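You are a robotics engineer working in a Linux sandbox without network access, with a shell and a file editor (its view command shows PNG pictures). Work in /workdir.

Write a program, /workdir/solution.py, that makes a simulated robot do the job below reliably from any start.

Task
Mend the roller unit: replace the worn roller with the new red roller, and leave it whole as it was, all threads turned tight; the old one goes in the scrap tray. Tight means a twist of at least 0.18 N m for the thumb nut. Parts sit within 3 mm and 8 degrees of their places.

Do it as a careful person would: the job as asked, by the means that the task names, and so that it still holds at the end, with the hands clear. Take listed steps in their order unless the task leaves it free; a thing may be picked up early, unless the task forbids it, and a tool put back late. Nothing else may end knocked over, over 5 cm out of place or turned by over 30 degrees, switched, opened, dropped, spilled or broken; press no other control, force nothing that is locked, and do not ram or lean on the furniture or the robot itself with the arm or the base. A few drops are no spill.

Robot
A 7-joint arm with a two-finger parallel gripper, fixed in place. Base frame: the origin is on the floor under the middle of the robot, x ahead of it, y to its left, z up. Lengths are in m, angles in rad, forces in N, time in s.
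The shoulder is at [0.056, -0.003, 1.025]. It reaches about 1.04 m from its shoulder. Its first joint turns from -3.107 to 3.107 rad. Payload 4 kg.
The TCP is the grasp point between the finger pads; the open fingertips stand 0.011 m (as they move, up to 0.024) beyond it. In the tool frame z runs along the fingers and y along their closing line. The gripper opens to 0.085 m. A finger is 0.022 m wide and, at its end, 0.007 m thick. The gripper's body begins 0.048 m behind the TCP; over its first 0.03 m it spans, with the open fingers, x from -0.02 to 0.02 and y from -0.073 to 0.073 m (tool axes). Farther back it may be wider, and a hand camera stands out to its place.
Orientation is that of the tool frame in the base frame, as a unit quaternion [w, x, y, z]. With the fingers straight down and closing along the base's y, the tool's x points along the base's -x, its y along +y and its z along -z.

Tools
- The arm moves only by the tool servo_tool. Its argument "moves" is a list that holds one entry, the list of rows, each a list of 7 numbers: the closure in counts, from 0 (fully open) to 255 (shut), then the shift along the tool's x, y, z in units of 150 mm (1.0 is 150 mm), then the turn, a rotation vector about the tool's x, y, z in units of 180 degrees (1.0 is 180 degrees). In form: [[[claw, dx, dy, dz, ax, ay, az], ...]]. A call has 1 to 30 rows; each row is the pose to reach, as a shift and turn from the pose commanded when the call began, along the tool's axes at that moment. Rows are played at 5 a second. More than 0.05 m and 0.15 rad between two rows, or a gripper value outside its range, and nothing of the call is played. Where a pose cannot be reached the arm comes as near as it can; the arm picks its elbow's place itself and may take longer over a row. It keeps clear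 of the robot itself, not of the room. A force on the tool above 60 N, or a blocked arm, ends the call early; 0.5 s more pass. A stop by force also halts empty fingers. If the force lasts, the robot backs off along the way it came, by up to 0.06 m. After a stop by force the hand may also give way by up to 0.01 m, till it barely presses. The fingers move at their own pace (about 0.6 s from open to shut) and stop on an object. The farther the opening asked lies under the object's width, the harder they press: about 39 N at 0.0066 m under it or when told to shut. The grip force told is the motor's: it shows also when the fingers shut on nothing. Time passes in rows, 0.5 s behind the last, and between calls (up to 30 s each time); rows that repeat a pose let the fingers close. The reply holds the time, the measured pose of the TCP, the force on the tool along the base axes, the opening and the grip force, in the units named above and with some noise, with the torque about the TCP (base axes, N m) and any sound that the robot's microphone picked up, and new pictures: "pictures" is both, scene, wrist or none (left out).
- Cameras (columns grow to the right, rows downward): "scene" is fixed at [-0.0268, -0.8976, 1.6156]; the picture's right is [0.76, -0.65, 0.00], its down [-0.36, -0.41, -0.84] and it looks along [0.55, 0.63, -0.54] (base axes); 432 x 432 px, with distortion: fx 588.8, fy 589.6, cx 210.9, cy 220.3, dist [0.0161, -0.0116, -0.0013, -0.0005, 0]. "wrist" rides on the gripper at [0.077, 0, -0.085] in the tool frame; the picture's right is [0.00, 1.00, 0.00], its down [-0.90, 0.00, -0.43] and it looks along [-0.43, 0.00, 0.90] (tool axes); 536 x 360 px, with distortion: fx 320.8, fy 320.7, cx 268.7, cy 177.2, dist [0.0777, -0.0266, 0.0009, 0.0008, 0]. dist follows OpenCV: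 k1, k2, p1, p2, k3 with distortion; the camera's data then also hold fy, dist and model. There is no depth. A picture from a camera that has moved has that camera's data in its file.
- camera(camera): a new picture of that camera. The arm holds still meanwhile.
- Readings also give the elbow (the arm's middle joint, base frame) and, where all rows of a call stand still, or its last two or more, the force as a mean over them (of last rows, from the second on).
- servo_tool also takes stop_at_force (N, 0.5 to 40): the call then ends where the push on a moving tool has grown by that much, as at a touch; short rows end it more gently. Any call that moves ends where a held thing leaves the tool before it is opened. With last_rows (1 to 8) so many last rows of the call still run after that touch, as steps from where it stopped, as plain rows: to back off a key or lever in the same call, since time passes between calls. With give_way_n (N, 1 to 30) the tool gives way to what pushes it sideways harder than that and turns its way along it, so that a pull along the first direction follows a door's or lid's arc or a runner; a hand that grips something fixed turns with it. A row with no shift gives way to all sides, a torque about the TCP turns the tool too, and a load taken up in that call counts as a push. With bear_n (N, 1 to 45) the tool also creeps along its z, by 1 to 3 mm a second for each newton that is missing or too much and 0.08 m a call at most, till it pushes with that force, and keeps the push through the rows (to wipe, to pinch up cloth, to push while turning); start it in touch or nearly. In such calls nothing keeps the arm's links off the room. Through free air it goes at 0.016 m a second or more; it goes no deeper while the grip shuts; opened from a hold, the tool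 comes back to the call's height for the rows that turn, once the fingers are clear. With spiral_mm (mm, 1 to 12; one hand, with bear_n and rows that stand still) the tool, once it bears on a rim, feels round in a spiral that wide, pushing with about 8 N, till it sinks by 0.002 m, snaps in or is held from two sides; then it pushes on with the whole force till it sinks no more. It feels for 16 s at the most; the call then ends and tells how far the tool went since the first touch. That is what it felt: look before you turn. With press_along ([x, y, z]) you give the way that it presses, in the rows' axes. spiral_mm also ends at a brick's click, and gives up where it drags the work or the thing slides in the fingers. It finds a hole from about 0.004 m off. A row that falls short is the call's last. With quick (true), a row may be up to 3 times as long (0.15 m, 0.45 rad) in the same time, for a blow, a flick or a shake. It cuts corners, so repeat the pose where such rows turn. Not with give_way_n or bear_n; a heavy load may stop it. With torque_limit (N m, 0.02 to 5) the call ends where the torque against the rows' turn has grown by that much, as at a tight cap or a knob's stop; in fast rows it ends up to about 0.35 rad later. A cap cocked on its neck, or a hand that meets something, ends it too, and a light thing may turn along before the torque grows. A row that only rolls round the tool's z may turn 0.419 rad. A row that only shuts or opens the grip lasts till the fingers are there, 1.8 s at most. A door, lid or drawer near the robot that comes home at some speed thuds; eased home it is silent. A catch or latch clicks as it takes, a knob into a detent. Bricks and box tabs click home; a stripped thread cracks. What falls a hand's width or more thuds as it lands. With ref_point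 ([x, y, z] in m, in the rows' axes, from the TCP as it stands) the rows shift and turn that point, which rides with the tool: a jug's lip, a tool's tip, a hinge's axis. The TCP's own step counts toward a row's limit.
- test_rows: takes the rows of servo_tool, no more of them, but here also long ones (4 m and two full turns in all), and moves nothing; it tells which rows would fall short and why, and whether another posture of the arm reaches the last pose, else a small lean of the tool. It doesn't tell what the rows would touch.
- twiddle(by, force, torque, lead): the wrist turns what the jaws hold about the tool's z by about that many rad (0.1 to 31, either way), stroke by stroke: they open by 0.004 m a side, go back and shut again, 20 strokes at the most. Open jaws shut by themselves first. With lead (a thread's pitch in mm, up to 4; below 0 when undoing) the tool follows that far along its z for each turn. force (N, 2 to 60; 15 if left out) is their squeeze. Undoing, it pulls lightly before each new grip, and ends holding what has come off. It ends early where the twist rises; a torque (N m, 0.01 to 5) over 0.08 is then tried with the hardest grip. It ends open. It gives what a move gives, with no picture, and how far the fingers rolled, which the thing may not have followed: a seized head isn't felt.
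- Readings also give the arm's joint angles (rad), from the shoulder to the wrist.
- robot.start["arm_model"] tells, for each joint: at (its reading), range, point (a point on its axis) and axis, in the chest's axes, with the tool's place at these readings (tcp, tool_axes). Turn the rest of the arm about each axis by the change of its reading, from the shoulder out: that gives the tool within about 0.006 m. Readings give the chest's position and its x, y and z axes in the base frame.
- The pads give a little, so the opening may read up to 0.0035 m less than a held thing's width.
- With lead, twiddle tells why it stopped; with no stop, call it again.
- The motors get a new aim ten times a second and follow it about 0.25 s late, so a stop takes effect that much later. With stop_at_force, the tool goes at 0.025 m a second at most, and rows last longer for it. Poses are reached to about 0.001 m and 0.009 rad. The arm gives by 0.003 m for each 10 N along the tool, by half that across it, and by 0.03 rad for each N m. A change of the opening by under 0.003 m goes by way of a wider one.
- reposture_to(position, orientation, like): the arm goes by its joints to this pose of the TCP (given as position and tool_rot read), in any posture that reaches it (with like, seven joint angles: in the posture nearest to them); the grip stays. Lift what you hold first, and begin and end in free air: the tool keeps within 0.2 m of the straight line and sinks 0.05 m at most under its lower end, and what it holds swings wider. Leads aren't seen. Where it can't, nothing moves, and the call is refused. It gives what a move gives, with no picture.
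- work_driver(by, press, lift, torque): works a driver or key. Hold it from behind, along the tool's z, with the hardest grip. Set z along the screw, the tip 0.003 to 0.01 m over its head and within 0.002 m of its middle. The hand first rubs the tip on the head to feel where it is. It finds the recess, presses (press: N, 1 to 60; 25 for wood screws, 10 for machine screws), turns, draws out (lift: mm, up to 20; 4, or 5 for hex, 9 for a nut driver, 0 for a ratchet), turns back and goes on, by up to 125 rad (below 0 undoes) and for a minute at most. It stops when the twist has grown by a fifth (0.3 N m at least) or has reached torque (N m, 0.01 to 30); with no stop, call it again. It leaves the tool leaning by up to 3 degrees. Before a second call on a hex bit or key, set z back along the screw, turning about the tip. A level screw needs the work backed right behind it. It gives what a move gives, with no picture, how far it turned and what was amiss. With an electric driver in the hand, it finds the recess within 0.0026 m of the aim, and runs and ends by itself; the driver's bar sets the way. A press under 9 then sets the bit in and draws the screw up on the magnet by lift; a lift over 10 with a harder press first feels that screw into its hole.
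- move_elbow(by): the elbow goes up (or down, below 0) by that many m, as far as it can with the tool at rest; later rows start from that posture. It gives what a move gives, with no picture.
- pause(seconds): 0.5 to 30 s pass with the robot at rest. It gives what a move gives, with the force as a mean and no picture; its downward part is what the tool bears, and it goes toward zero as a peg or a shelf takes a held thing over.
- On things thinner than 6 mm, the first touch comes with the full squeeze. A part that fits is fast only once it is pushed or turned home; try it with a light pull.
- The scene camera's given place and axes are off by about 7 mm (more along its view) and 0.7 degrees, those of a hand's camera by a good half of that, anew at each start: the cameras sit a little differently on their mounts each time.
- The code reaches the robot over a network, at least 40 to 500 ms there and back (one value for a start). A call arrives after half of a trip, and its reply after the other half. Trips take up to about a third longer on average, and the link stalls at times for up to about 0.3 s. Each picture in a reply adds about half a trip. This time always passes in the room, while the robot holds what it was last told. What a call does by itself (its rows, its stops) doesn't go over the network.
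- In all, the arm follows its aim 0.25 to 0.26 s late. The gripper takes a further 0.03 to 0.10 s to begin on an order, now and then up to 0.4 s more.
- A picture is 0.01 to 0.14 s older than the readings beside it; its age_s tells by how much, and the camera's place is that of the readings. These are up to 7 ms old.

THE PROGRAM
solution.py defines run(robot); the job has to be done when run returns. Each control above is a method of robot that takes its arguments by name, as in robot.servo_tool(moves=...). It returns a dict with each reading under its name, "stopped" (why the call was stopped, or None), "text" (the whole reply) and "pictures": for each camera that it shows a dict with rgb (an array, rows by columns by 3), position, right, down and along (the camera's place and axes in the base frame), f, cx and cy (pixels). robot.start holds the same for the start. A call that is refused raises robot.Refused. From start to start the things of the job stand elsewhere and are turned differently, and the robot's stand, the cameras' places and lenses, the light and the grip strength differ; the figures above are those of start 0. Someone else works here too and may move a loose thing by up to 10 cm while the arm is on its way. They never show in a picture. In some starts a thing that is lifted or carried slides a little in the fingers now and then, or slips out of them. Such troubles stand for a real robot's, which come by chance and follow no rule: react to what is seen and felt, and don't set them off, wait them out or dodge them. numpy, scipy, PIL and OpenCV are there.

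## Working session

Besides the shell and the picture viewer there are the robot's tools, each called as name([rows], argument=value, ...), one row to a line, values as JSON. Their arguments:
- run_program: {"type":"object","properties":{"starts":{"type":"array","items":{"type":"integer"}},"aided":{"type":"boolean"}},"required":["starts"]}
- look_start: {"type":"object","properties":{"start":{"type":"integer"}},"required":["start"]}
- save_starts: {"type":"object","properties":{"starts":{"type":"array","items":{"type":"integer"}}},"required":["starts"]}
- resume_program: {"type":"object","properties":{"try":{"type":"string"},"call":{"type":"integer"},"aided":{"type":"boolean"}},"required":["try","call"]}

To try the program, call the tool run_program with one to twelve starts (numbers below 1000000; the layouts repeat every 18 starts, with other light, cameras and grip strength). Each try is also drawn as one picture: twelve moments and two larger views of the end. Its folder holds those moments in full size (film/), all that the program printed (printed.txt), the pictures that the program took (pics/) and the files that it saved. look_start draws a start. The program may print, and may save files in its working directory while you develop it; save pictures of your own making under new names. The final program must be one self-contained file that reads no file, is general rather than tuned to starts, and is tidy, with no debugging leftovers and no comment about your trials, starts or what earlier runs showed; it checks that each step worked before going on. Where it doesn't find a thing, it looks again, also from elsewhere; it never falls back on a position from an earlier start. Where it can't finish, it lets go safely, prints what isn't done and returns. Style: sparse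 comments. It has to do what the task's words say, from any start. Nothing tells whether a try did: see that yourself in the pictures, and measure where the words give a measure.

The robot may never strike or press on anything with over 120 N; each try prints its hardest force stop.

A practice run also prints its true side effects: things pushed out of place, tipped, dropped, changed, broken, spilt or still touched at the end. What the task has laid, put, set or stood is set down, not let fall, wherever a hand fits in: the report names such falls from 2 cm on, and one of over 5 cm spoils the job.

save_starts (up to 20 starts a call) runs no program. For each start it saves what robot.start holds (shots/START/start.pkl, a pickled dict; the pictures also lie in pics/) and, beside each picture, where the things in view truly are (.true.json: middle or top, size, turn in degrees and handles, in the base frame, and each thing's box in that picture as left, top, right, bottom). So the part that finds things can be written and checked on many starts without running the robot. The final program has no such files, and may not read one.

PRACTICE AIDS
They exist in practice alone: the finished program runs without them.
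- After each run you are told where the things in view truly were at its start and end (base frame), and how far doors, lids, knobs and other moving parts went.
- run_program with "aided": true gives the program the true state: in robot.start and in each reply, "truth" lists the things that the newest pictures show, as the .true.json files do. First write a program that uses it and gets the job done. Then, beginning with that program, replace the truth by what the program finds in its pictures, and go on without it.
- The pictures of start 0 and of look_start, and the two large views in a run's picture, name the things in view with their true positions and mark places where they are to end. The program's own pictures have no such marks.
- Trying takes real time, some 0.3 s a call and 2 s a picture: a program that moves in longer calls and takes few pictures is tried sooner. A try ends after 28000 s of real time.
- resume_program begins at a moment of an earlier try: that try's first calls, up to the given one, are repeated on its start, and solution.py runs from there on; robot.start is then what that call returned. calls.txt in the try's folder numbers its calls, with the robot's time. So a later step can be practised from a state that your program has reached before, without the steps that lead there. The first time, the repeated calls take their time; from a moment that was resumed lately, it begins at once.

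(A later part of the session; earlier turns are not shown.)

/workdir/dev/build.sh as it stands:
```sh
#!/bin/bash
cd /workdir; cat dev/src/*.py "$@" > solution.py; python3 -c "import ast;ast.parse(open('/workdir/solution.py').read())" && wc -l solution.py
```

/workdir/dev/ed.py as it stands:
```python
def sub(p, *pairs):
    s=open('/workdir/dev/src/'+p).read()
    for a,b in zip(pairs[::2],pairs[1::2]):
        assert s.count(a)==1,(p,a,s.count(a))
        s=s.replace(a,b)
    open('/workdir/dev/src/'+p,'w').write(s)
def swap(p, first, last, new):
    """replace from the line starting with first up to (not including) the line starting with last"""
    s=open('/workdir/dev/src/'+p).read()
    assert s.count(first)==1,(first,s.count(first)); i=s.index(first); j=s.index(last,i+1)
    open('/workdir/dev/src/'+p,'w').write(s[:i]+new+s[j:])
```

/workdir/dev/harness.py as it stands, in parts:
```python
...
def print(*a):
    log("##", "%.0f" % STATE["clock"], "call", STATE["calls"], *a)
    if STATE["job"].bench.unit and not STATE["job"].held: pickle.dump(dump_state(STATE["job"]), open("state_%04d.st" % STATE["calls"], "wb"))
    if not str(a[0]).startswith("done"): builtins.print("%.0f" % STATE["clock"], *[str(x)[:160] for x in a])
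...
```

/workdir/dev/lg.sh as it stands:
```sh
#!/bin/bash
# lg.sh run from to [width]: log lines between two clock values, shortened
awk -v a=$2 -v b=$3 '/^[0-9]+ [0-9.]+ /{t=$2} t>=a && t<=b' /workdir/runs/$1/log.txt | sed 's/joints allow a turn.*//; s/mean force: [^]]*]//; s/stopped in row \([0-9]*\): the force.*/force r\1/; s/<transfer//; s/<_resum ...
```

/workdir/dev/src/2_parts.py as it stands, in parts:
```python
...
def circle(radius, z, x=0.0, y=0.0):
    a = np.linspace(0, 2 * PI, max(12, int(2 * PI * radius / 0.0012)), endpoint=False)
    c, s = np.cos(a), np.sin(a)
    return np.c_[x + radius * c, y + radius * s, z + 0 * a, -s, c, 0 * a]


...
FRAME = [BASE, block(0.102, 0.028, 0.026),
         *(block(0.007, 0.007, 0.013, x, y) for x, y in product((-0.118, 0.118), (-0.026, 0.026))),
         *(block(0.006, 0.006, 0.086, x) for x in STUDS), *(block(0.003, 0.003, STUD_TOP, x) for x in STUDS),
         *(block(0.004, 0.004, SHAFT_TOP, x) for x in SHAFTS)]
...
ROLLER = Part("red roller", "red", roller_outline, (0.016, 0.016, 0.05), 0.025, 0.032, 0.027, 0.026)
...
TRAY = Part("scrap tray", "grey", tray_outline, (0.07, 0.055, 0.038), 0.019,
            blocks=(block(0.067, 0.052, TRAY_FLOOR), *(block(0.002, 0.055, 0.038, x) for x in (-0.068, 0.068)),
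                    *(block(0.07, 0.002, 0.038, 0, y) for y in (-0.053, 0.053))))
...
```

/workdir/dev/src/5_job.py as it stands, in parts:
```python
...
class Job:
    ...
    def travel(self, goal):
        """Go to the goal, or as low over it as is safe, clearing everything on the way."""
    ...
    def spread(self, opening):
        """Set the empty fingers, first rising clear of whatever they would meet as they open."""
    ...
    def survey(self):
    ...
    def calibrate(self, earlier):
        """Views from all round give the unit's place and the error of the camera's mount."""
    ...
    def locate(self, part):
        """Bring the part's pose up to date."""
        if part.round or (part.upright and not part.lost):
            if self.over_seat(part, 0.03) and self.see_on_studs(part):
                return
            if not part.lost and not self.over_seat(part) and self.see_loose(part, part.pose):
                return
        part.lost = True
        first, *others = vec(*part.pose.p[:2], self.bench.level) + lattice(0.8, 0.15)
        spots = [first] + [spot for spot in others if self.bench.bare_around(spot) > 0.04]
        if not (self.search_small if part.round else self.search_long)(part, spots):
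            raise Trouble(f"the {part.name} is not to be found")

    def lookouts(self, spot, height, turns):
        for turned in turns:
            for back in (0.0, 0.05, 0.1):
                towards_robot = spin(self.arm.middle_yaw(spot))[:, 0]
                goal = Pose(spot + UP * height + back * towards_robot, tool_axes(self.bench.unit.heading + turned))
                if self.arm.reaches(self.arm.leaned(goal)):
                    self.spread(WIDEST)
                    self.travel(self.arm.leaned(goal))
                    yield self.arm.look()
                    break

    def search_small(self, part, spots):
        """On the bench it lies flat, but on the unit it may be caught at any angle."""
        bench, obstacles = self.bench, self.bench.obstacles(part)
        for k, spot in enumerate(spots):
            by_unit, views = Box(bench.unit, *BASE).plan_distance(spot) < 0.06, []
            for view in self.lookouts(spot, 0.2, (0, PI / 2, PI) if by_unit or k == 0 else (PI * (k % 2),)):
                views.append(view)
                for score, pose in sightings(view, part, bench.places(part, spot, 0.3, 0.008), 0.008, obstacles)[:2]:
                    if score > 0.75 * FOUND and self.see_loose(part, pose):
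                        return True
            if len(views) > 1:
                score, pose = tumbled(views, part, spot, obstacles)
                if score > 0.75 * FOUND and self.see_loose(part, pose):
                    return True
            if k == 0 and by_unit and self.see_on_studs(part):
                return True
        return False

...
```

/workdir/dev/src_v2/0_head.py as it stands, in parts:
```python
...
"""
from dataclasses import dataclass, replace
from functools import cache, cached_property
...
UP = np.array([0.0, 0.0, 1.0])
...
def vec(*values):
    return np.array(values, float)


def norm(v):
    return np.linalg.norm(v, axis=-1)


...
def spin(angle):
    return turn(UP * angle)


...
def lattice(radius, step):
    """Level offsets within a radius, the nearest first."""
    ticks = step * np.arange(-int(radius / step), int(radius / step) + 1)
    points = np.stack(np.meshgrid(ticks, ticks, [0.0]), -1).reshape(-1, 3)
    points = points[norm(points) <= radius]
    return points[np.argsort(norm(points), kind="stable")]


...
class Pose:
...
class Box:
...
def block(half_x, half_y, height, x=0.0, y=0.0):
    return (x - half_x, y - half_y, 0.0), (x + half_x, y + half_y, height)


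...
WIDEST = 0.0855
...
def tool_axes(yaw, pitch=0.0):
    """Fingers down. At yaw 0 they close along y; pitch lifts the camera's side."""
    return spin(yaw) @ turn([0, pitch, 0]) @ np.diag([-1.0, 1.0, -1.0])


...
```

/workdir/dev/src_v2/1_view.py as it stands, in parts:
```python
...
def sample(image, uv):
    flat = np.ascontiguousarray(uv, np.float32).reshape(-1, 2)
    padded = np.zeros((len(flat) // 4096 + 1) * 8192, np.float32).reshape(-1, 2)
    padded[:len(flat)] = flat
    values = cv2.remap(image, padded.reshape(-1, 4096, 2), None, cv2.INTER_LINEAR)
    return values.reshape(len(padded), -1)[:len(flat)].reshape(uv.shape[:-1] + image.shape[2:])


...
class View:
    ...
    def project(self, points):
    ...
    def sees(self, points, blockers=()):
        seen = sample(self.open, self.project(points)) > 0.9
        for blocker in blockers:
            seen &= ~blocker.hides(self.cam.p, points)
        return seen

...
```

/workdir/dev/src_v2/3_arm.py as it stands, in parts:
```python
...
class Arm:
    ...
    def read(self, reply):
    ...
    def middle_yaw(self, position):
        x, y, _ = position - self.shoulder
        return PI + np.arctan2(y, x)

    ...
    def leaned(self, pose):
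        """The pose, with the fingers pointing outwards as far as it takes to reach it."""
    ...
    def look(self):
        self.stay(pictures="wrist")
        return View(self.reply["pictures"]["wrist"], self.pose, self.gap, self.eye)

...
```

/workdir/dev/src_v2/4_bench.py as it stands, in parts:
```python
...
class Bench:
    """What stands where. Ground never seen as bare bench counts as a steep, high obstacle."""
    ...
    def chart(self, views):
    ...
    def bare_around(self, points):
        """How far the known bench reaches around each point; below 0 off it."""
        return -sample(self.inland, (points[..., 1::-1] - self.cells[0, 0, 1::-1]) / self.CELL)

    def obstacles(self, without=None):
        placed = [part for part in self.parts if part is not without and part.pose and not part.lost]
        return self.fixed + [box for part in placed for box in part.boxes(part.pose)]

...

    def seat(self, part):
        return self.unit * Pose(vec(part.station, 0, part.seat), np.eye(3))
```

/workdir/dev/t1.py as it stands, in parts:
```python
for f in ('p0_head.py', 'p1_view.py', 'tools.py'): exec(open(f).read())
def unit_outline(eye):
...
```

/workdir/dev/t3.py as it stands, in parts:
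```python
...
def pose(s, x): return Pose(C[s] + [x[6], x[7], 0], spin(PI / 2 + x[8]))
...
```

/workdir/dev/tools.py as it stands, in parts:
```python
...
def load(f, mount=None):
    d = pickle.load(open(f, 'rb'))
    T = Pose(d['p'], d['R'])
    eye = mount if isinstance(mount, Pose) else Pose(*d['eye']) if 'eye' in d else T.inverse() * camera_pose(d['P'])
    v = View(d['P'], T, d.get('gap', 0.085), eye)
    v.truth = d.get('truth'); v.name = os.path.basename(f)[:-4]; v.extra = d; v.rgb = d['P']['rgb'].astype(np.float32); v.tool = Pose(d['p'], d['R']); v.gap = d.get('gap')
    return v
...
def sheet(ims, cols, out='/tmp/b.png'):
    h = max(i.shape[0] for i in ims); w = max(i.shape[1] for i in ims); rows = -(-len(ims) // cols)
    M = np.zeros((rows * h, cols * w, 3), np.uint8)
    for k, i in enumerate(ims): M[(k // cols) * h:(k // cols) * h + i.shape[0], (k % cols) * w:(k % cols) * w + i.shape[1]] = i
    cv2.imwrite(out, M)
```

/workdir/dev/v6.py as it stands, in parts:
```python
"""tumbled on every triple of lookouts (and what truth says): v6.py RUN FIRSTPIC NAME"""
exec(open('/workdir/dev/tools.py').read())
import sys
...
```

View /tmp/b.png

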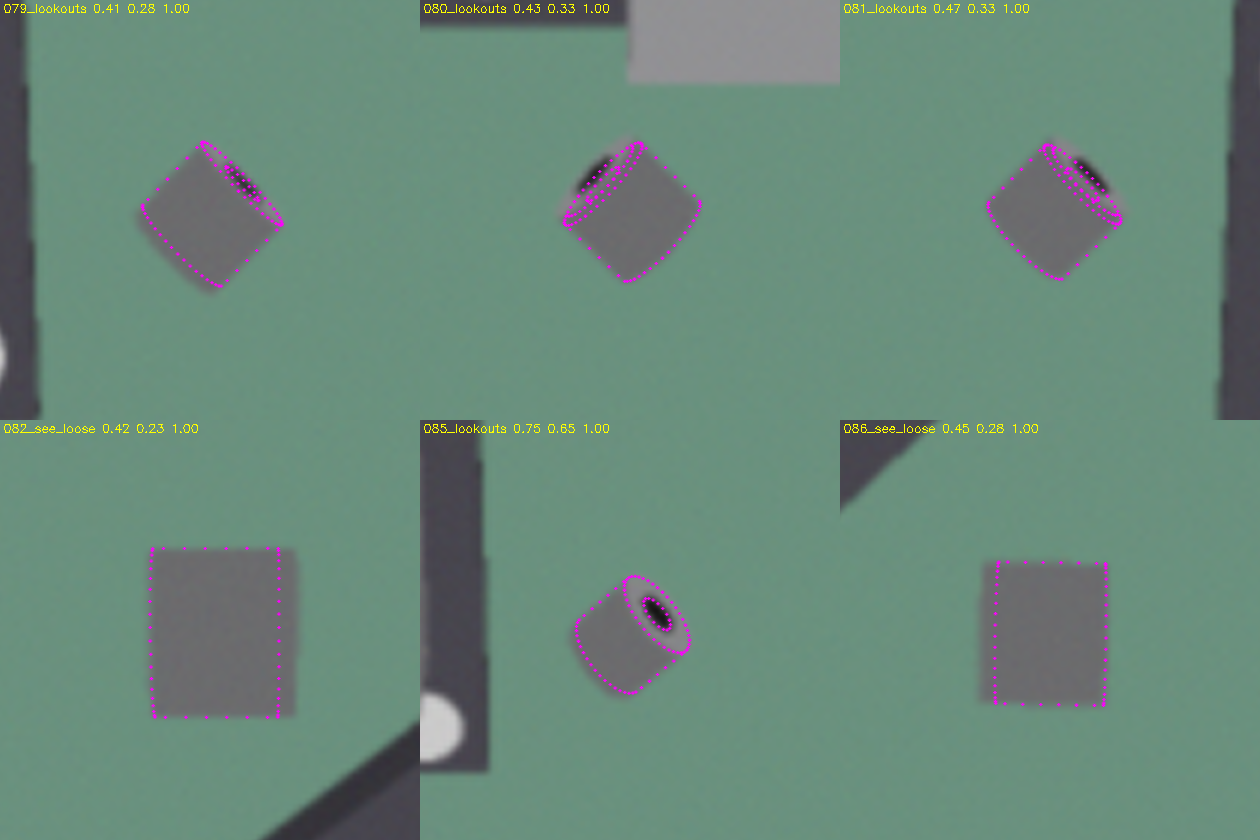

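```bash
cd /workdir; cat dev/res.sh; for r in 025_start4 025_start6 025_start9 025_start14; do echo == $r; grep "^##" runs/$r/log.txt | cut -c1-100 | grep -v "done: take\|done: fit" ; done; for r in runs/0*/; do n=$(grep -h "ev see_loose" $r/log.txt 2>/dev/null | grep -v "up 1.00" | grep -v "guard\|plate" | wc -l); [ $n -gt 0 ] && echo $r $n && grep -h -B1 "ev see_loose" $r/log.txt | grep -B1 -v "up 1.00\|PIC\|^--" | grep -v "guard h\|^--" | cut -c1-90 | head -24; done
```

```text
#!/bin/bash
# res.sh STATEFILE 'python body using job' : solution.py = source + harness + state + script
cd /workdir; python3 - "$1" "$2" <<'P' > /tmp/extra.py
import sys,base64,zlib,textwrap
print('CFG["state"]=%r'%base64.b64encode(zlib.compress(open(sys.argv[1],'rb').read())).decode())
print('def _resume(job):\n'+textwrap.indent(sys.argv[2],'    ')+'\nCFG["resume"]=_resume')
P
dev/build.sh dev/harness.py /tmp/extra.py
== 025_start4
## 80 call 30 done: find the unit, the tray and the red roller
## 355 call 133 right thumb nut: it slipped out of the fingers
## 504 call 207 done: tell which roller is worn
## DROP worn roller row 2 of 19
## 550 call 231 worn roller: it slipped out of the fingers
## 856 call 331 Stopped: the worn roller is not to be found
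## 856 call 331 Not done: put the worn roller in the scrap tray; fit the red roller; fit the thrust 
== 025_start6
## 86 call 29 done: find the unit, the tray and the red roller
## DROP left thumb nut row 9 of 24
## 239 call 77 left thumb nut: it slipped out of the fingers
## 861 call 189 Stopped: the left thumb nut is not to be found
== 025_start9
## 75 call 30 done: find the unit, the tray and the red roller
## DROP right thumb nut row 10 of 24
## 361 call 135 right thumb nut: it slipped out of the fingers
## DROP right spacer sleeve row 4 of 11
## 553 call 223 right spacer sleeve: it slipped out of the fingers
## 633 call 262 done: tell which roller is worn
## DROP worn roller row 7 of 16
## 682 call 285 worn roller: it slipped out of the fingers
## 733 call 308 done: put the worn roller in the scrap tray
## DROP thrust collar row 6 of 17
## 788 call 333 thrust collar: it slipped out of the fingers
## 1281 call 536 done: tighten the left thumb nut
## 1320 call 548 done: tighten the right thumb nut
## 1325 call 551 done: check the finished unit
## 1331 call 554 done: check the scrap tray
== 025_start14
## 84 call 30 done: find the unit, the tray and the red roller
## DROP left thumb nut row 1 of 24
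## 222 call 79 left thumb nut: it slipped out of the fingers
## DROP finger guard row 3 of 17
## 443 call 168 finger guard: it slipped out of the fingers
## 489 call 182 finger guard: it lay too close to its neighbours to be gripped
## 676 call 259 done: tell which roller is worn
## DROP worn roller row 2 of 20
## 730 call 286 worn roller: it slipped out of the fingers
## 743 call 292 done: put the worn roller in the scrap tray
## DROP right thumb nut row 14 of 24
## 978 call 412 right thumb nut: it slipped out of the fingers
## 1310 call 523 done: tighten the left thumb nut
## 1346 call 532 done: tighten the right thumb nut
## 1350 call 535 done: check the finished unit
## 1358 call 538 done: check the scrap tray
runs/009_start0/ 7
   PIC 013_see_loose red roller [0.772, -0.369, 0.765] y7.0 t0; top plate [0.71, -0.15, 0.
     ev see_loose left thumb nut 0.47 [0.558  0.1141 0.7576] h 1.861 up 0.00
   PIC 014_see_loose red roller [0.772, -0.369, 0.765] y7.0 t0; top plate [0.71, -0.15, 0.
     ev see_loose left thumb nut 0.00 [0.5719 0.1273 0.7576] h -1.217 up 0.00
   PIC 015_see_loose red roller [0.772, -0.369, 0.765] y7.0 t0; top plate [0.71, -0.15, 0.
     ev see_loose left thumb nut 0.43 [0.5567 0.115  0.7576] h 1.882 up -0.00
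   PIC 016_see_loose red roller [0.772, -0.369, 0.765] y7.0 t0; top plate [0.71, -0.15, 0.
     ev see_loose left thumb nut 0.00 [0.5609 0.0883 0.7576] h 1.881 up -0.00
   PIC 018_see_loose red roller [0.772, -0.369, 0.765] y7.0 t0; top plate [0.71, -0.15, 0.
     ev see_loose left thumb nut 0.00 [0.6349 0.0614 0.7576] h 0.311 up -0.00
   PIC 019_see_loose red roller [0.772, -0.369, 0.765] y7.0 t0; top plate [0.71, -0.15, 0.
     ev see_loose left thumb nut 0.00 [0.6467 0.042  0.7576] h -2.352 up -0.00
   PIC 020_see_loose red roller [0.772, -0.369, 0.765] y7.0 t0; top plate [0.71, -0.15, 0.
     ev see_loose left thumb nut 0.00 [0.6411 0.0396 0.7576] h -2.715 up 0.00
runs/009_start14/ 13
   PIC 031_see_loose red roller [0.813, -0.407, 0.756] y-124.0 t90; top plate [0.531, -0.0
     ev see_loose red roller 0.88 [ 0.7925 -0.3929  0.7558] h 0.971 up -0.00
   PIC 032_see_loose red roller [0.38, -0.055, 0.756] y18.0 t90; top plate [0.531, -0.05, 
     ev see_loose red roller 0.24 [ 0.3819 -0.0799  0.7558] h 3.137 up -0.00
   PIC 033_see_loose red roller [0.38, -0.055, 0.756] y18.0 t90; top plate [0.531, -0.05, 
     ev see_loose red roller 0.89 [ 0.3726 -0.0305  0.7558] h 0.317 up 0.00
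   PIC 034_see_loose red roller [0.379, -0.05, 0.756] y-180.0 t90; top plate [0.531, -0.05
     ev see_loose red roller 0.91 [ 0.3789 -0.0754  0.7558] h 3.137 up -0.00
   PIC 035_see_loose red roller [0.379, -0.05, 0.756] y-180.0 t90; top plate [0.531, -0.05
     ev see_loose red roller 0.91 [ 0.3788 -0.0754  0.7558] h 3.138 up -0.00
   PIC 036_see_loose red roller [0.379, -0.05, 0.756] y-180.0 t90; top plate [0.531, -0.05
     ev see_loose red roller 0.90 [ 0.379  -0.0753  0.7558] h 3.141 up -0.00
   PIC 037_see_loose red roller [0.379, -0.05, 0.756] y-180.0 t90; top plate [0.531, -0.05
     ev see_loose red roller 0.90 [ 0.3789 -0.0756  0.7558] h 3.133 up -0.00
   PIC 038_see_loose red roller [0.379, -0.05, 0.756] y-180.0 t90; top plate [0.531, -0.05
     ev see_loose red roller 0.91 [ 0.3792 -0.0751  0.7558] h 3.141 up -0.00
   PIC 039_see_loose red roller [0.379, -0.05, 0.756] y-180.0 t90; top plate [0.531, -0.05
     ev see_loose red roller 0.91 [ 0.379  -0.0753  0.7558] h 3.140 up -0.00
   PIC 040_see_loose red roller [0.379, -0.05, 0.756] y-180.0 t90; top plate [0.531, -0.05
     ev see_loose red roller 0.92 [ 0.3788 -0.0757  0.7558] h 3.137 up -0.00
   PIC 041_see_loose red roller [0.379, -0.05, 0.756] y-180.0 t90; top plate [0.531, -0.05
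     ev see_loose red roller 0.91 [ 0.3789 -0.0757  0.7558] h 3.140 up -0.00
   PIC 042_see_loose red roller [0.379, -0.05, 0.756] y-180.0 t90; top plate [0.531, -0.05
     ev see_loose red roller 0.93 [ 0.379  -0.0757  0.7558] h 3.138 up -0.00
runs/025_start14/ 2
   PIC 038_see_loose red roller [0.743, -0.356, 0.765] y-101.0 t0; top plate [0.392, -0.18
     ev see_loose worn roller 0.68 [0.7598 0.2985 0.7598] h 0.072 up 0.00
   PIC 067_see_loose red roller [0.66, -0.006, 0.791] y-116.0 t0; top plate [0.66, -0.049,
     ev see_loose worn roller 0.84 [0.7601 0.2999 0.7598] h 0.063 up 0.00
runs/025_start6/ 3
   PIC 037_see_loose red roller [0.626, -0.112, 0.765] y-83.0 t0; top plate [0.71, -0.15, 
     ev see_loose left thumb nut 0.04 [ 0.7505 -0.2722  0.7604] h -1.965 up 0.00
   PIC 042_see_loose red roller [0.626, -0.112, 0.765] y-83.0 t0; top plate [0.71, -0.15, 
     ev see_loose left thumb nut -0.23 [0.5042 0.5054 0.7534] h -1.518 up 0.00
   PIC 043_see_loose red roller [0.626, -0.112, 0.765] y-83.0 t0; top plate [0.71, -0.15, 
     ev see_loose left thumb nut -0.25 [0.4818 0.506  0.7534] h 1.550 up -0.00
runs/025_start9/ 6
   PIC 015_see_loose red roller [0.66, -0.228, 0.765] y-143.0 t0; top plate [0.66, -0.05, 
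     ev see_loose right thumb nut 0.68 [ 0.5638 -0.1786  0.7568] h 0.000 up -1.00
   PIC 016_see_loose red roller [0.66, -0.228, 0.765] y-143.0 t0; top plate [0.66, -0.05, 
     ev see_loose right thumb nut 0.72 [ 0.4753 -0.1908  0.7568] h 1.571 up -1.00
   PIC 017_see_loose red roller [0.66, -0.228, 0.765] y-143.0 t0; top plate [0.66, -0.05, 
     ev see_loose right thumb nut 0.85 [ 0.4759 -0.2006  0.7533] h 3.133 up -0.00
   PIC 034_see_loose red roller [0.66, -0.228, 0.765] y-143.0 t0; top plate [0.53, -0.049,
     ev see_loose worn roller 0.68 [0.6762 0.1052 0.7558] h 2.030 up 0.00
   PIC 036_see_loose red roller [0.66, -0.228, 0.765] y-143.0 t0; top plate [0.53, -0.049,
     ev see_loose worn roller 0.72 [0.6595 0.2343 0.7598] h 1.422 up 0.00
   PIC 065_see_loose red roller [0.66, -0.007, 0.791] y-143.0 t0; top plate [0.661, -0.05,
     ev see_loose worn roller 0.73 [0.6596 0.2343 0.7598] h 1.423 up 0.00
```

```bash
cd /workdir; ls runs/025_start9/*.st; grep "^##" runs/025_start9/log.txt | sed -n 8,16p; head -3 runs/025_start9/calls.txt; wc -l runs/025_start9/calls.txt; cat dev/ed.py
```

```text
runs/025_start9/state_0030.st
runs/025_start9/state_0087.st
runs/025_start9/state_0135.st
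runs/025_start9/state_0181.st
runs/025_start9/state_0198.st
runs/025_start9/state_0214.st
runs/025_start9/state_0223.st
runs/025_start9/state_0244.st
runs/025_start9/state_0259.st
runs/025_start9/state_0262.st
runs/025_start9/state_0277.st
runs/025_start9/state_0285.st
runs/025_start9/state_0308.st
runs/025_start9/state_0325.st
runs/025_start9/state_0333.st
runs/025_start9/state_0366.st
runs/025_start9/state_0383.st
runs/025_start9/state_0401.st
runs/025_start9/state_0416.st
runs/025_start9/state_0431.st
runs/025_start9/state_0479.st
runs/025_start9/state_0527.st
runs/025_start9/state_0536.st
runs/025_start9/state_0548.st
runs/025_start9/state_0551.st
runs/025_start9/state_0554.st
## DROP right spacer sleeve row 4 of 11
## 553 call 223 right spacer sleeve: it slipped out of the fingers
## 599 call 244 done: take off the right spacer sleeve
## 628 call 259 done: take off the top plate
## 633 call 262 done: tell which roller is worn
## 661 call 277 done: take off the thrust collar
## DROP worn roller row 7 of 16
## 682 call 285 worn roller: it slipped out of the fingers
## 733 call 308 done: put the worn roller in the scrap tray
1 1.0 s servo_tool
2 5.1 s reposture_to
3 8.3 s servo_tool
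557 runs/025_start9/calls.txt
def sub(p, *pairs):
    s=open('/workdir/dev/src/'+p).read()
    for a,b in zip(pairs[::2],pairs[1::2]):
        assert s.count(a)==1,(p,a,s.count(a))
        s=s.replace(a,b)
    open('/workdir/dev/src/'+p,'w').write(s)
def swap(p, first, last, new):
    """replace from the line starting with first up to (not including) the line starting with last"""
    s=open('/workdir/dev/src/'+p).read()
    assert s.count(first)==1,(first,s.count(first)); i=s.index(first); j=s.index(last,i+1)
    open('/workdir/dev/src/'+p,'w').write(s[:i]+new+s[j:])
```

```bash
cd /workdir; python3 - <<'E'
import json,glob
for s in range(18):
    f=glob.glob(f'/workdir/shots/{s}/pics/*scene*.true.json') or glob.glob(f'/workdir/shots/{s}/*scene*.true.json')
    d=json.load(open(f[0]))
    d=d if isinstance(d,list) else d.get('things',d)
    o={t['name']:t for t in d}
    g=lambda n:(o[n].get('centre') or o[n].get('middle') or o[n].get('top')) if n in o else None
    print(s, g('top plate'), g('roller unit leaflet'), o.get('roller unit leaflet',{}).get('size'), o.get('roller unit leaflet',{}).get('yaw'), g('scrap tray'), g('red roller'))
E
cat > /tmp/a.py <<'E'
exec(open('/workdir/dev/tools.py').read())
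ims=[]
for r in ('025_start4','025_start6','025_start9','025_start14','009_start0','009_start7'):
    fs = sorted(glob.glob(f'/workdir/runs/{r}/*survey.pkl')+glob.glob(f'/workdir/runs/{r}/*calibrate.pkl'))
    last = load(sorted(glob.glob(f'/workdir/runs/{r}/*see_on*.pkl'))[0]); e = last.extra
    views=[load(f, Pose(*e['eye'])) for f in fs]
    b=Bench(e['unit'][0][2]); b.unit=Pose(*e['unit']); b.fixed=[Box(b.unit,*c) for c in FRAME]+[Box(b.unit,*block(.102,.028,.126))]
    for n,P in (('scrap tray',TRAY),('red roller',ROLLER)):
        q=replace(P); q.pose=Pose(*e['parts'][n][:2]); b.parts.append(q)
    b.chart(views)
    pts=b.cells+UP*b.level
    seen=np.array([v.sees(pts,b.obstacles()) for v in views]); bare=np.array([sample(v.colour['bench'],v.project(pts))>.9 for v in views])
    frac=(seen&bare).sum(0)/np.maximum(seen.sum(0),1)
    im=np.dstack([(b.inland<-.1)*255,(b.inland<0)*120+(frac>.6)*130,(seen.sum(0)>0)*60]).astype(np.uint8)[::-1,::-1].copy()
    cv2.putText(im,r,(3,12),0,.4,(0,255,255),1)
    u=b.unit.p; cv2.circle(im,(int(399-(u[1]+.8)/.004),int(274-(u[0]-.1)/.004)),4,(0,0,255),-1)
    ims.append(im)
sheet(ims,3)
E
python3 /tmp/a.py
```

```text
0 [0.71, -0.15, 0.834] None None None None [0.772, -0.369, 0.765]
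1 [0.66, -0.05, 0.834] None None None None [0.456, -0.273, 0.765]
2 [0.56, -0.05, 0.834] None None None [0.423, 0.223, 0.759] [0.651, -0.205, 0.765]
3 [0.66, -0.05, 0.834] None None None [0.627, 0.278, 0.759] [0.669, -0.258, 0.765]
4 [0.66, -0.05, 0.834] None None None [0.639, 0.3, 0.759] [0.672, -0.32, 0.765]
5 [0.56, -0.2, 0.834] None None None [0.436, 0.008, 0.759] [0.639, -0.355, 0.765]
6 [0.71, -0.15, 0.834] None None None [0.602, 0.171, 0.759] [0.626, -0.112, 0.765]
7 [0.71, 0.0, 0.834] None None None None [0.725, -0.272, 0.765]
8 [0.56, -0.05, 0.834] [0.767, -0.056, 0.873] [0.42, 0.193, 0.265] -104.0 [0.472, 0.202, 0.759] [0.388, -0.241, 0.765]
9 [0.66, -0.05, 0.834] None None None None [0.66, -0.228, 0.765]
10 [0.71, 0.0, 0.834] None None None None [0.77, 0.051, 0.765]
11 [0.56, -0.15, 0.834] None None None None [0.65, -0.098, 0.765]
12 [0.66, -0.1, 0.834] None None None None [0.771, 0.023, 0.765]
13 [0.71, -0.05, 0.834] None None None [0.612, 0.299, 0.759] [0.673, -0.295, 0.765]
14 [0.66, -0.05, 0.834] None None None None [0.743, -0.356, 0.765]
15 [0.66, -0.05, 0.834] None None None None [0.636, -0.308, 0.765]
16 [0.61, -0.15, 0.834] None None None [0.502, 0.099, 0.759] [0.677, -0.191, 0.765]
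17 [0.66, -0.1, 0.834] None None None None [0.522, -0.375, 0.765]
```

View /tmp/b.png

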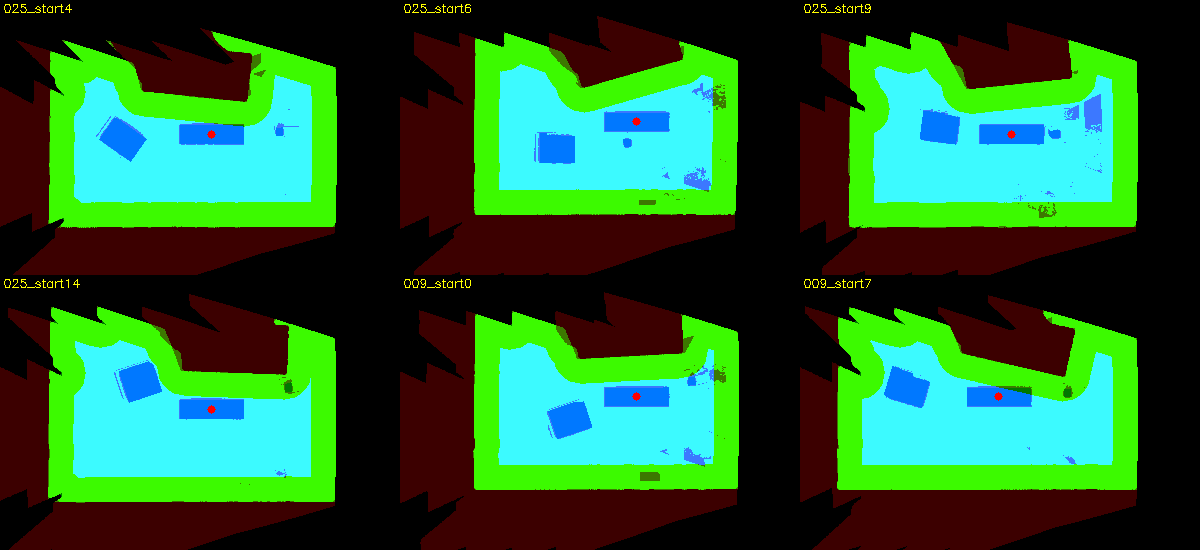

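```bash
cd /workdir; python3 - <<'E'
exec(open('dev/ed.py').read())
sub('4_bench.py', '''    def seat(self, part):''', '''    def search_spots(self, near):
        """Spots over the open bench from which all of it can be seen, the nearest first."""
        spots = [vec(*near[:2], self.level)]
        grid = spots[0] + lattice(0.9, 0.025)
        for spot in grid[self.bare_around(grid) > 0.1]:
            if norm(spots - spot).min() > 0.14:
                spots.append(spot)
        return spots

    def seat(self, part):''')
sub('5_job.py', '''        first, *others = vec(*part.pose.p[:2], self.bench.level) + lattice(0.8, 0.15)
        spots = [first] + [spot for spot in others if self.bench.bare_around(spot) > 0.04]
        if not (self.search_small if part.round else self.search_long)(part, spots):
''', '''        search = self.search_small if part.round else self.search_long
        if not search(part, self.bench.search_spots(part.pose.p)):
''')
swap('5_job.py', '    def lookouts(', '    def search_small', '''    def lookouts(self, spot, height, turns):
        arm, back = self.arm, spin(self.arm.middle_yaw(spot))[:, 0]
        for turned in turns:
            axes = tool_axes(self.bench.unit.heading + turned)
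            goals = [arm.leaned(Pose(spot + UP * height + back * k, axes)) for k in (0.0, 0.05, 0.1)]
            for goal in list(filter(arm.reaches, goals))[:1]:
                with suppress(Mishap):
                    self.spread(WIDEST)
                    self.travel(goal)
                yield arm.look()

''')
sub('0_head.py', 'from dataclasses import', 'from contextlib import suppress\nfrom dataclasses import')
E
dev/res.sh runs/025_start9/state_0277.st '
arm, bench = job.arm, job.bench
for part, spot, yaw in ((job.sleeves[0], (0.47, 0.22), PI/2+0.3), (job.collar, (0.47, -0.30), PI/2-0.2), (job.sleeves[1], (0.55, -0.36), 1.5*PI)):
    job.locate(part)
    g = Grasp.of(part, part.pose, yaw, PITCHES[0])
    job.close_on(part, g); job.lift(0.02)
    job.set_down(part, g.moved(vec(*spot, bench.level+0.01), PITCHES[1]).pose, bench.level)
    print("laid", part.name, np.round(part.pose.p, 4), part.pose.R[2,2])
    for h, dx, y in ((0.2, 0, PI/2), (0.2, 0, PI), (0.2, 0.1, 1.5*PI), (0.08, 0, yaw), (0.08, 0, yaw+PI/2), (0.08, 0, yaw+0.7)):
        job.spread(0.05); job.view_from(vec(spot[0]+dx, spot[1], bench.level+h), y)
    print("looked")
'
```

```text
1867 solution.py
```

resume_program(try="025_start9", call=277, aided=true)

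```text
start 9: the program ran to its end; ended at 825 s after 69 calls; force stops 0; side effects: none; picture: runs/026_start9/film.png
truly, at the start (base frame, m): red roller middle [0.66, -0.228, 0.765], turned -143.0 degrees; knurled roller middle [0.66, -0.05, 0.791], turned -90.0 degrees; guide roller middle [0.66, -0.094, 0.791], turned -90.0 degrees; top plate middle [0.66, -0.05, 0.834], turned -90.0 degrees; finger guard middle [0.66, -0.05, 0.855], turned -90.0 degrees; spacer sleeve middle [0.66, 0.038, 0.838], turned -90.0 degrees; thumb nut middle [0.66, 0.038, 0.857], turned -90.0 degrees; thumb nut middle [0.66, -0.138, 0.857], turned -90.0 degrees; worn roller middle [0.66, -0.006, 0.791], turned -90.0 degrees; unit scrap top [0.683, 0.231, 0.744], turned -98.0 degrees
truly, at the end (base frame, m): red roller middle [0.66, -0.228, 0.765], turned -143.0 degrees; knurled roller middle [0.66, -0.05, 0.791], turned -90.0 degrees; guide roller middle [0.66, -0.094, 0.791], turned -90.0 degrees; thrust collar middle [0.469, -0.307, 0.749], turned -9.0 degrees; thrust collar middle [0.66, -0.05, 0.82], turned -90.0 degrees; thrust collar middle [0.66, -0.094, 0.82], turned -90.0 degrees; top plate middle [0.53, -0.05, 0.748], turned -90.0 degrees; finger guard middle [0.45, -0.05, 0.75], turned -90.0 degrees; spacer sleeve middle [0.47, 0.218, 0.748], turned -161.0 degrees; spacer sleeve middle [0.583, -0.166, 0.747], turned -7.0 degrees; thumb nut middle [0.475, 0.091, 0.748], turned 89.0 degrees; thumb nut middle [0.606, -0.156, 0.748], turned -147.0 degrees; worn roller middle [0.66, -0.006, 0.791], turned -90.0 degrees; unit scrap top [0.683, 0.231, 0.744], turned -98.0 degrees; roller unit leaflet middle [0.956, -0.072, 0.873], turned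 -84.0 degrees; scrap tray middle [0.683, 0.231, 0.759], turned -98.0 degrees
693 laid left spacer sleeve [0.4736 0.2073 0.7478] 6.123233995736766e-17
726 looked
760 laid thrust collar [ 0.4673 -0.3131  0.7488] 6.123233995736766e-17
793 looked
Traceback (most recent call last):
  File "solution.py", line 1848, in run
    if "resume" in CFG: CFG["resume"](load_state(robot, pickle.loads(zlib.decompress(base64.b64decode(CFG["state"])))))
                        ~~~~~~~~~~~~~^^^^^^^^^^^^^^^^^^^^^^^^^^^^^^^^^^^^^^^^^^^^^^^^^^^^^^^^^^^^^^^^^^^^^^^^^^^^^^^^^^
  File "solution.py", line 1860, in _resume
    job.close_on(part, g); job.lift(0.02)
    ~~~~~~~~~~~~^^^^^^^^^
  File "solution.py", line 1365, in close_on
    raise Mishap("the fingers met something on the way down")
<run_path>.Mishap: the fingers met something on the way down

clock 825 calls 69 pics 17
```

```bash
cd /workdir; ls runs/026_start9/ | head -40; dev/lg.sh 026_start9 790 830 200; grep "PIC" runs/026_start9/log.txt | tail -2 | cut -c1-700
```

```text
001_see_loose.pkl
002__resume.pkl
003__resume.pkl
004__resume.pkl
005__resume.pkl
006__resume.pkl
007__resume.pkl
008_see_loose.pkl
009__resume.pkl
010__resume.pkl
011__resume.pkl
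012__resume.pkl
013__resume.pkl
014__resume.pkl
015_see_loose.pkl
016_lookouts.pkl
017_see_loose.pkl
calls.txt
film
film.png
log.txt
pics
printed.txt
solution.py
state_0013.st
state_0027.st
state_0041.st
state_0055.st
54 791.8 travel<view_from 10  [0.47, -0.3002, 0.82] yaw 2.067 tilt 0.002 J[-0.2 0.8 0.7 1.6 -0.6 0.9 0.0] F [0.3, 0.7, -0.3] gap 0.0497 0.0 
55 792.7 look<view_from 1  [0.4701, -0.3003, 0.8201] yaw 2.068 tilt 0.002 J[-0.2 0.8 0.7 1.6 -0.6 0.9 0.1] F [-0.2, 1.1, 0.6] gap 0.0497 0.1 
   PIC 014__resume
## 793 call 55 looked
56 794.0 fingers<spread<see_loose<locate 2  [0.4701, -0.3003, 0.8201] yaw 2.068 tilt 0.002 J[-0.2 0.8 0.7 1.6 -0.6 0.9 0.1] F [0.0, -0.3, 0.0] gap 0.0396 0.0 
57 796.8 travel<see_loose<locate 9  [0.5362, -0.185, 0.8202] yaw 1.576 tilt 0.006 J[0.1 0.8 0.8 1.6 -0.7 1.0 -0.6] F [0.6, -0.9, -1.2] gap 0.0396 0.1 
58 797.6 look<see_loose<locate 1  [0.5362, -0.1852, 0.8205] yaw 1.576 tilt 0.004 J[0.1 0.8 0.8 1.6 -0.7 1.0 -0.6] F [0.0, 0.8, 0.5] gap 0.0396 0.1 
   PIC 015_see_loose
     ev see_loose right spacer sleeve -0.00 [ 0.5306 -0.188   0.7398] h 1.571 up 1.00
59 799.2 fingers<spread<lookouts<search_small<locate 2  [0.5362, -0.1852, 0.8204] yaw 1.576 tilt 0.004 J[0.1 0.8 0.8 1.6 -0.7 1.0 -0.6] F [0.1, 0.8, 0.2] gap 0.0849 0.0 
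60 801.1 travel<lookouts<search_small<locate 6  [0.5371, -0.1865, 0.94] yaw 1.568 tilt 0.006 J[0.1 0.7 0.9 1.5 -0.6 1.3 -0.7] F [-0.7, 0.8, -0.4] gap 0.0849 0.0 
61 801.9 look<lookouts<search_small<locate 1  [0.5371, -0.1864, 0.9396] yaw 1.568 tilt 0.004 J[0.1 0.7 0.9 1.5 -0.6 1.3 -0.7] F [0.6, -0.1, 0.7] gap 0.0849 0.1 
   PIC 016_lookouts
     ev sightings right spacer sleeve 0.65 [ 0.5836 -0.166   0.7398] h -0.000 up 1.00
62 807.0 fingers<spread<see_loose<search_small<locate 2  [0.5372, -0.1864, 0.9397] yaw 1.568 tilt 0.006 J[0.2 0.7 0.9 1.5 -0.6 1.3 -0.7] F [-0.4, 0.2, -0.2] gap 0.04 0.1 
63 809.1 travel<see_loose<search_small<locate 7  [0.5843, -0.1648, 0.8191] yaw 1.835 tilt 0.004 J[0.1 0.9 0.8 1.4 -0.7 1.1 -0.5] F [0.2, -0.1, 0.3] gap 0.04 0.0 
64 809.9 look<see_loose<search_small<locate 1  [0.5841, -0.165, 0.8194] yaw 1.832 tilt 0.004 J[0.1 0.9 0.8 1.4 -0.7 1.1 -0.5] F [0.8, 0.1, 0.6] gap 0.04 0.1 
   PIC 017_see_loose
     ev see_loose right spacer sleeve 0.76 [ 0.5832 -0.166   0.7398] h -0.000 up 1.00
     ev sightings right spacer sleeve 0.76 [ 0.5832 -0.166   0.7398] h -0.000 up 1.00
     ev sightings right spacer sleeve 0.26 [ 0.5765 -0.1645  0.7478] h 1.596 up -0.00
65 811.8 fingers<spread<close_on 2  [0.5841, -0.165, 0.8193] yaw 1.832 tilt 0.004 J[0.1 0.9 0.8 1.4 -0.7 1.1 -0.5] F [0.7, -0.2, 1.1] gap 0.0299 0.0 
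66 817.3 travel<close_on 24  [0.5817, -0.1578, 0.8514] yaw -1.999 tilt 0.520 J[0.2 0.9 0.4 1.3 0.2 1.2 1.2] F [-0.6, 0.4, -0.7] gap 0.0299 0.1 
67 819.0 travel<close_on 5  [0.5838, -0.1565, 0.8283] yaw -1.569 tilt 0.609 J[0.3 0.8 0.4 1.6 0.4 0.8 1.3] F [0.1, -0.1, -0.1] gap 0.0299 0.0 
68 822.5 feel<close_on 15 {'saf': 6} [0.5836, -0.1559, 0.7823] yaw -1.569 tilt 0.609 J[0.3 0.9 0.4 1.6 0.4 0.7 1.2] F [-0.9, -0.3, 0.9] gap 0.0299 0.1 STOP force r14
69 824.6 feel<rise<close_on 7 {'saf': 20} [0.5823, -0.1556, 0.8127] yaw -1.568 tilt 0.608 J[0.3 0.9 0.4 1.6 0.4 0.8 1.3] F [-0.5, -0.3, -0.3] gap 0.0299 0.0 
Traceback (most recent call last):
  File "solution.py", line 1848, in run
    if "resume" in CFG: CFG["resume"](load_state(robot, pickle.loads(zlib.decompress(base64.b64decode(CFG["state"])))))
                        ~~~~~~~~~~~~~^^^^^^^^^^^^^^^^^^^^^^^^^^^^^^^^^^^^^^^^^^^^^^^^^^^^^^^^^^^^^^^^^^^^^^^^^^^^^^^^^^
  File "solution.py", line 1860, in _resume
    job.close_on(part, g); job.lift(0.02)
    ~~~~~~~~~~~~^^^^^^^^^
  File "solution.py", line 1365, in close_on
    raise Mishap("the fingers met something on the way down")
<run_path>.Mishap: the fingers met something on the way down
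   PIC 016_lookouts red roller [0.66, -0.228, 0.765] y-143.0 t0; thrust collar [0.66, -0.094, 0.82] y-90.0 t0; top plate [0.53, -0.05, 0.748] y-90.0 t0; finger guard [0.45, -0.05, 0.75] y-90.0 t0; spacer sleeve [0.47, 0.218, 0.748] y-161.0 t90; spacer sleeve [0.583, -0.166, 0.747] y-7.0 t180; thumb nut [0.475, 0.091, 0.748] y89.0 t0; thumb nut [0.606, -0.156, 0.748] y-147.0 t0; worn roller [0.66, -0.006, 0.791] y-90.0 t0; unit scrap [0.683, 0.231, 0.744] y-98.0 tNone; roller unit leaflet [0.956, -0.072, 0.873] y-84.0 t0
   PIC 017_see_loose red roller [0.66, -0.228, 0.765] y-143.0 t0; thrust collar [0.66, -0.094, 0.82] y-90.0 t0; top plate [0.53, -0.05, 0.748] y-90.0 t0; finger guard [0.45, -0.05, 0.75] y-90.0 t0; spacer sleeve [0.47, 0.218, 0.748] y-161.0 t90; spacer sleeve [0.583, -0.166, 0.747] y-7.0 t180; thumb nut [0.475, 0.091, 0.748] y89.0 t0; thumb nut [0.606, -0.156, 0.748] y-147.0 t0; worn roller [0.66, -0.006, 0.791] y-90.0 t0; unit scrap [0.683, 0.231, 0.744] y-98.0 tNone; roller unit leaflet [0.956, -0.072, 0.873] y-84.0 t0; scrap tray [0.683, 0.231, 0.759] y-98.0 t0
```

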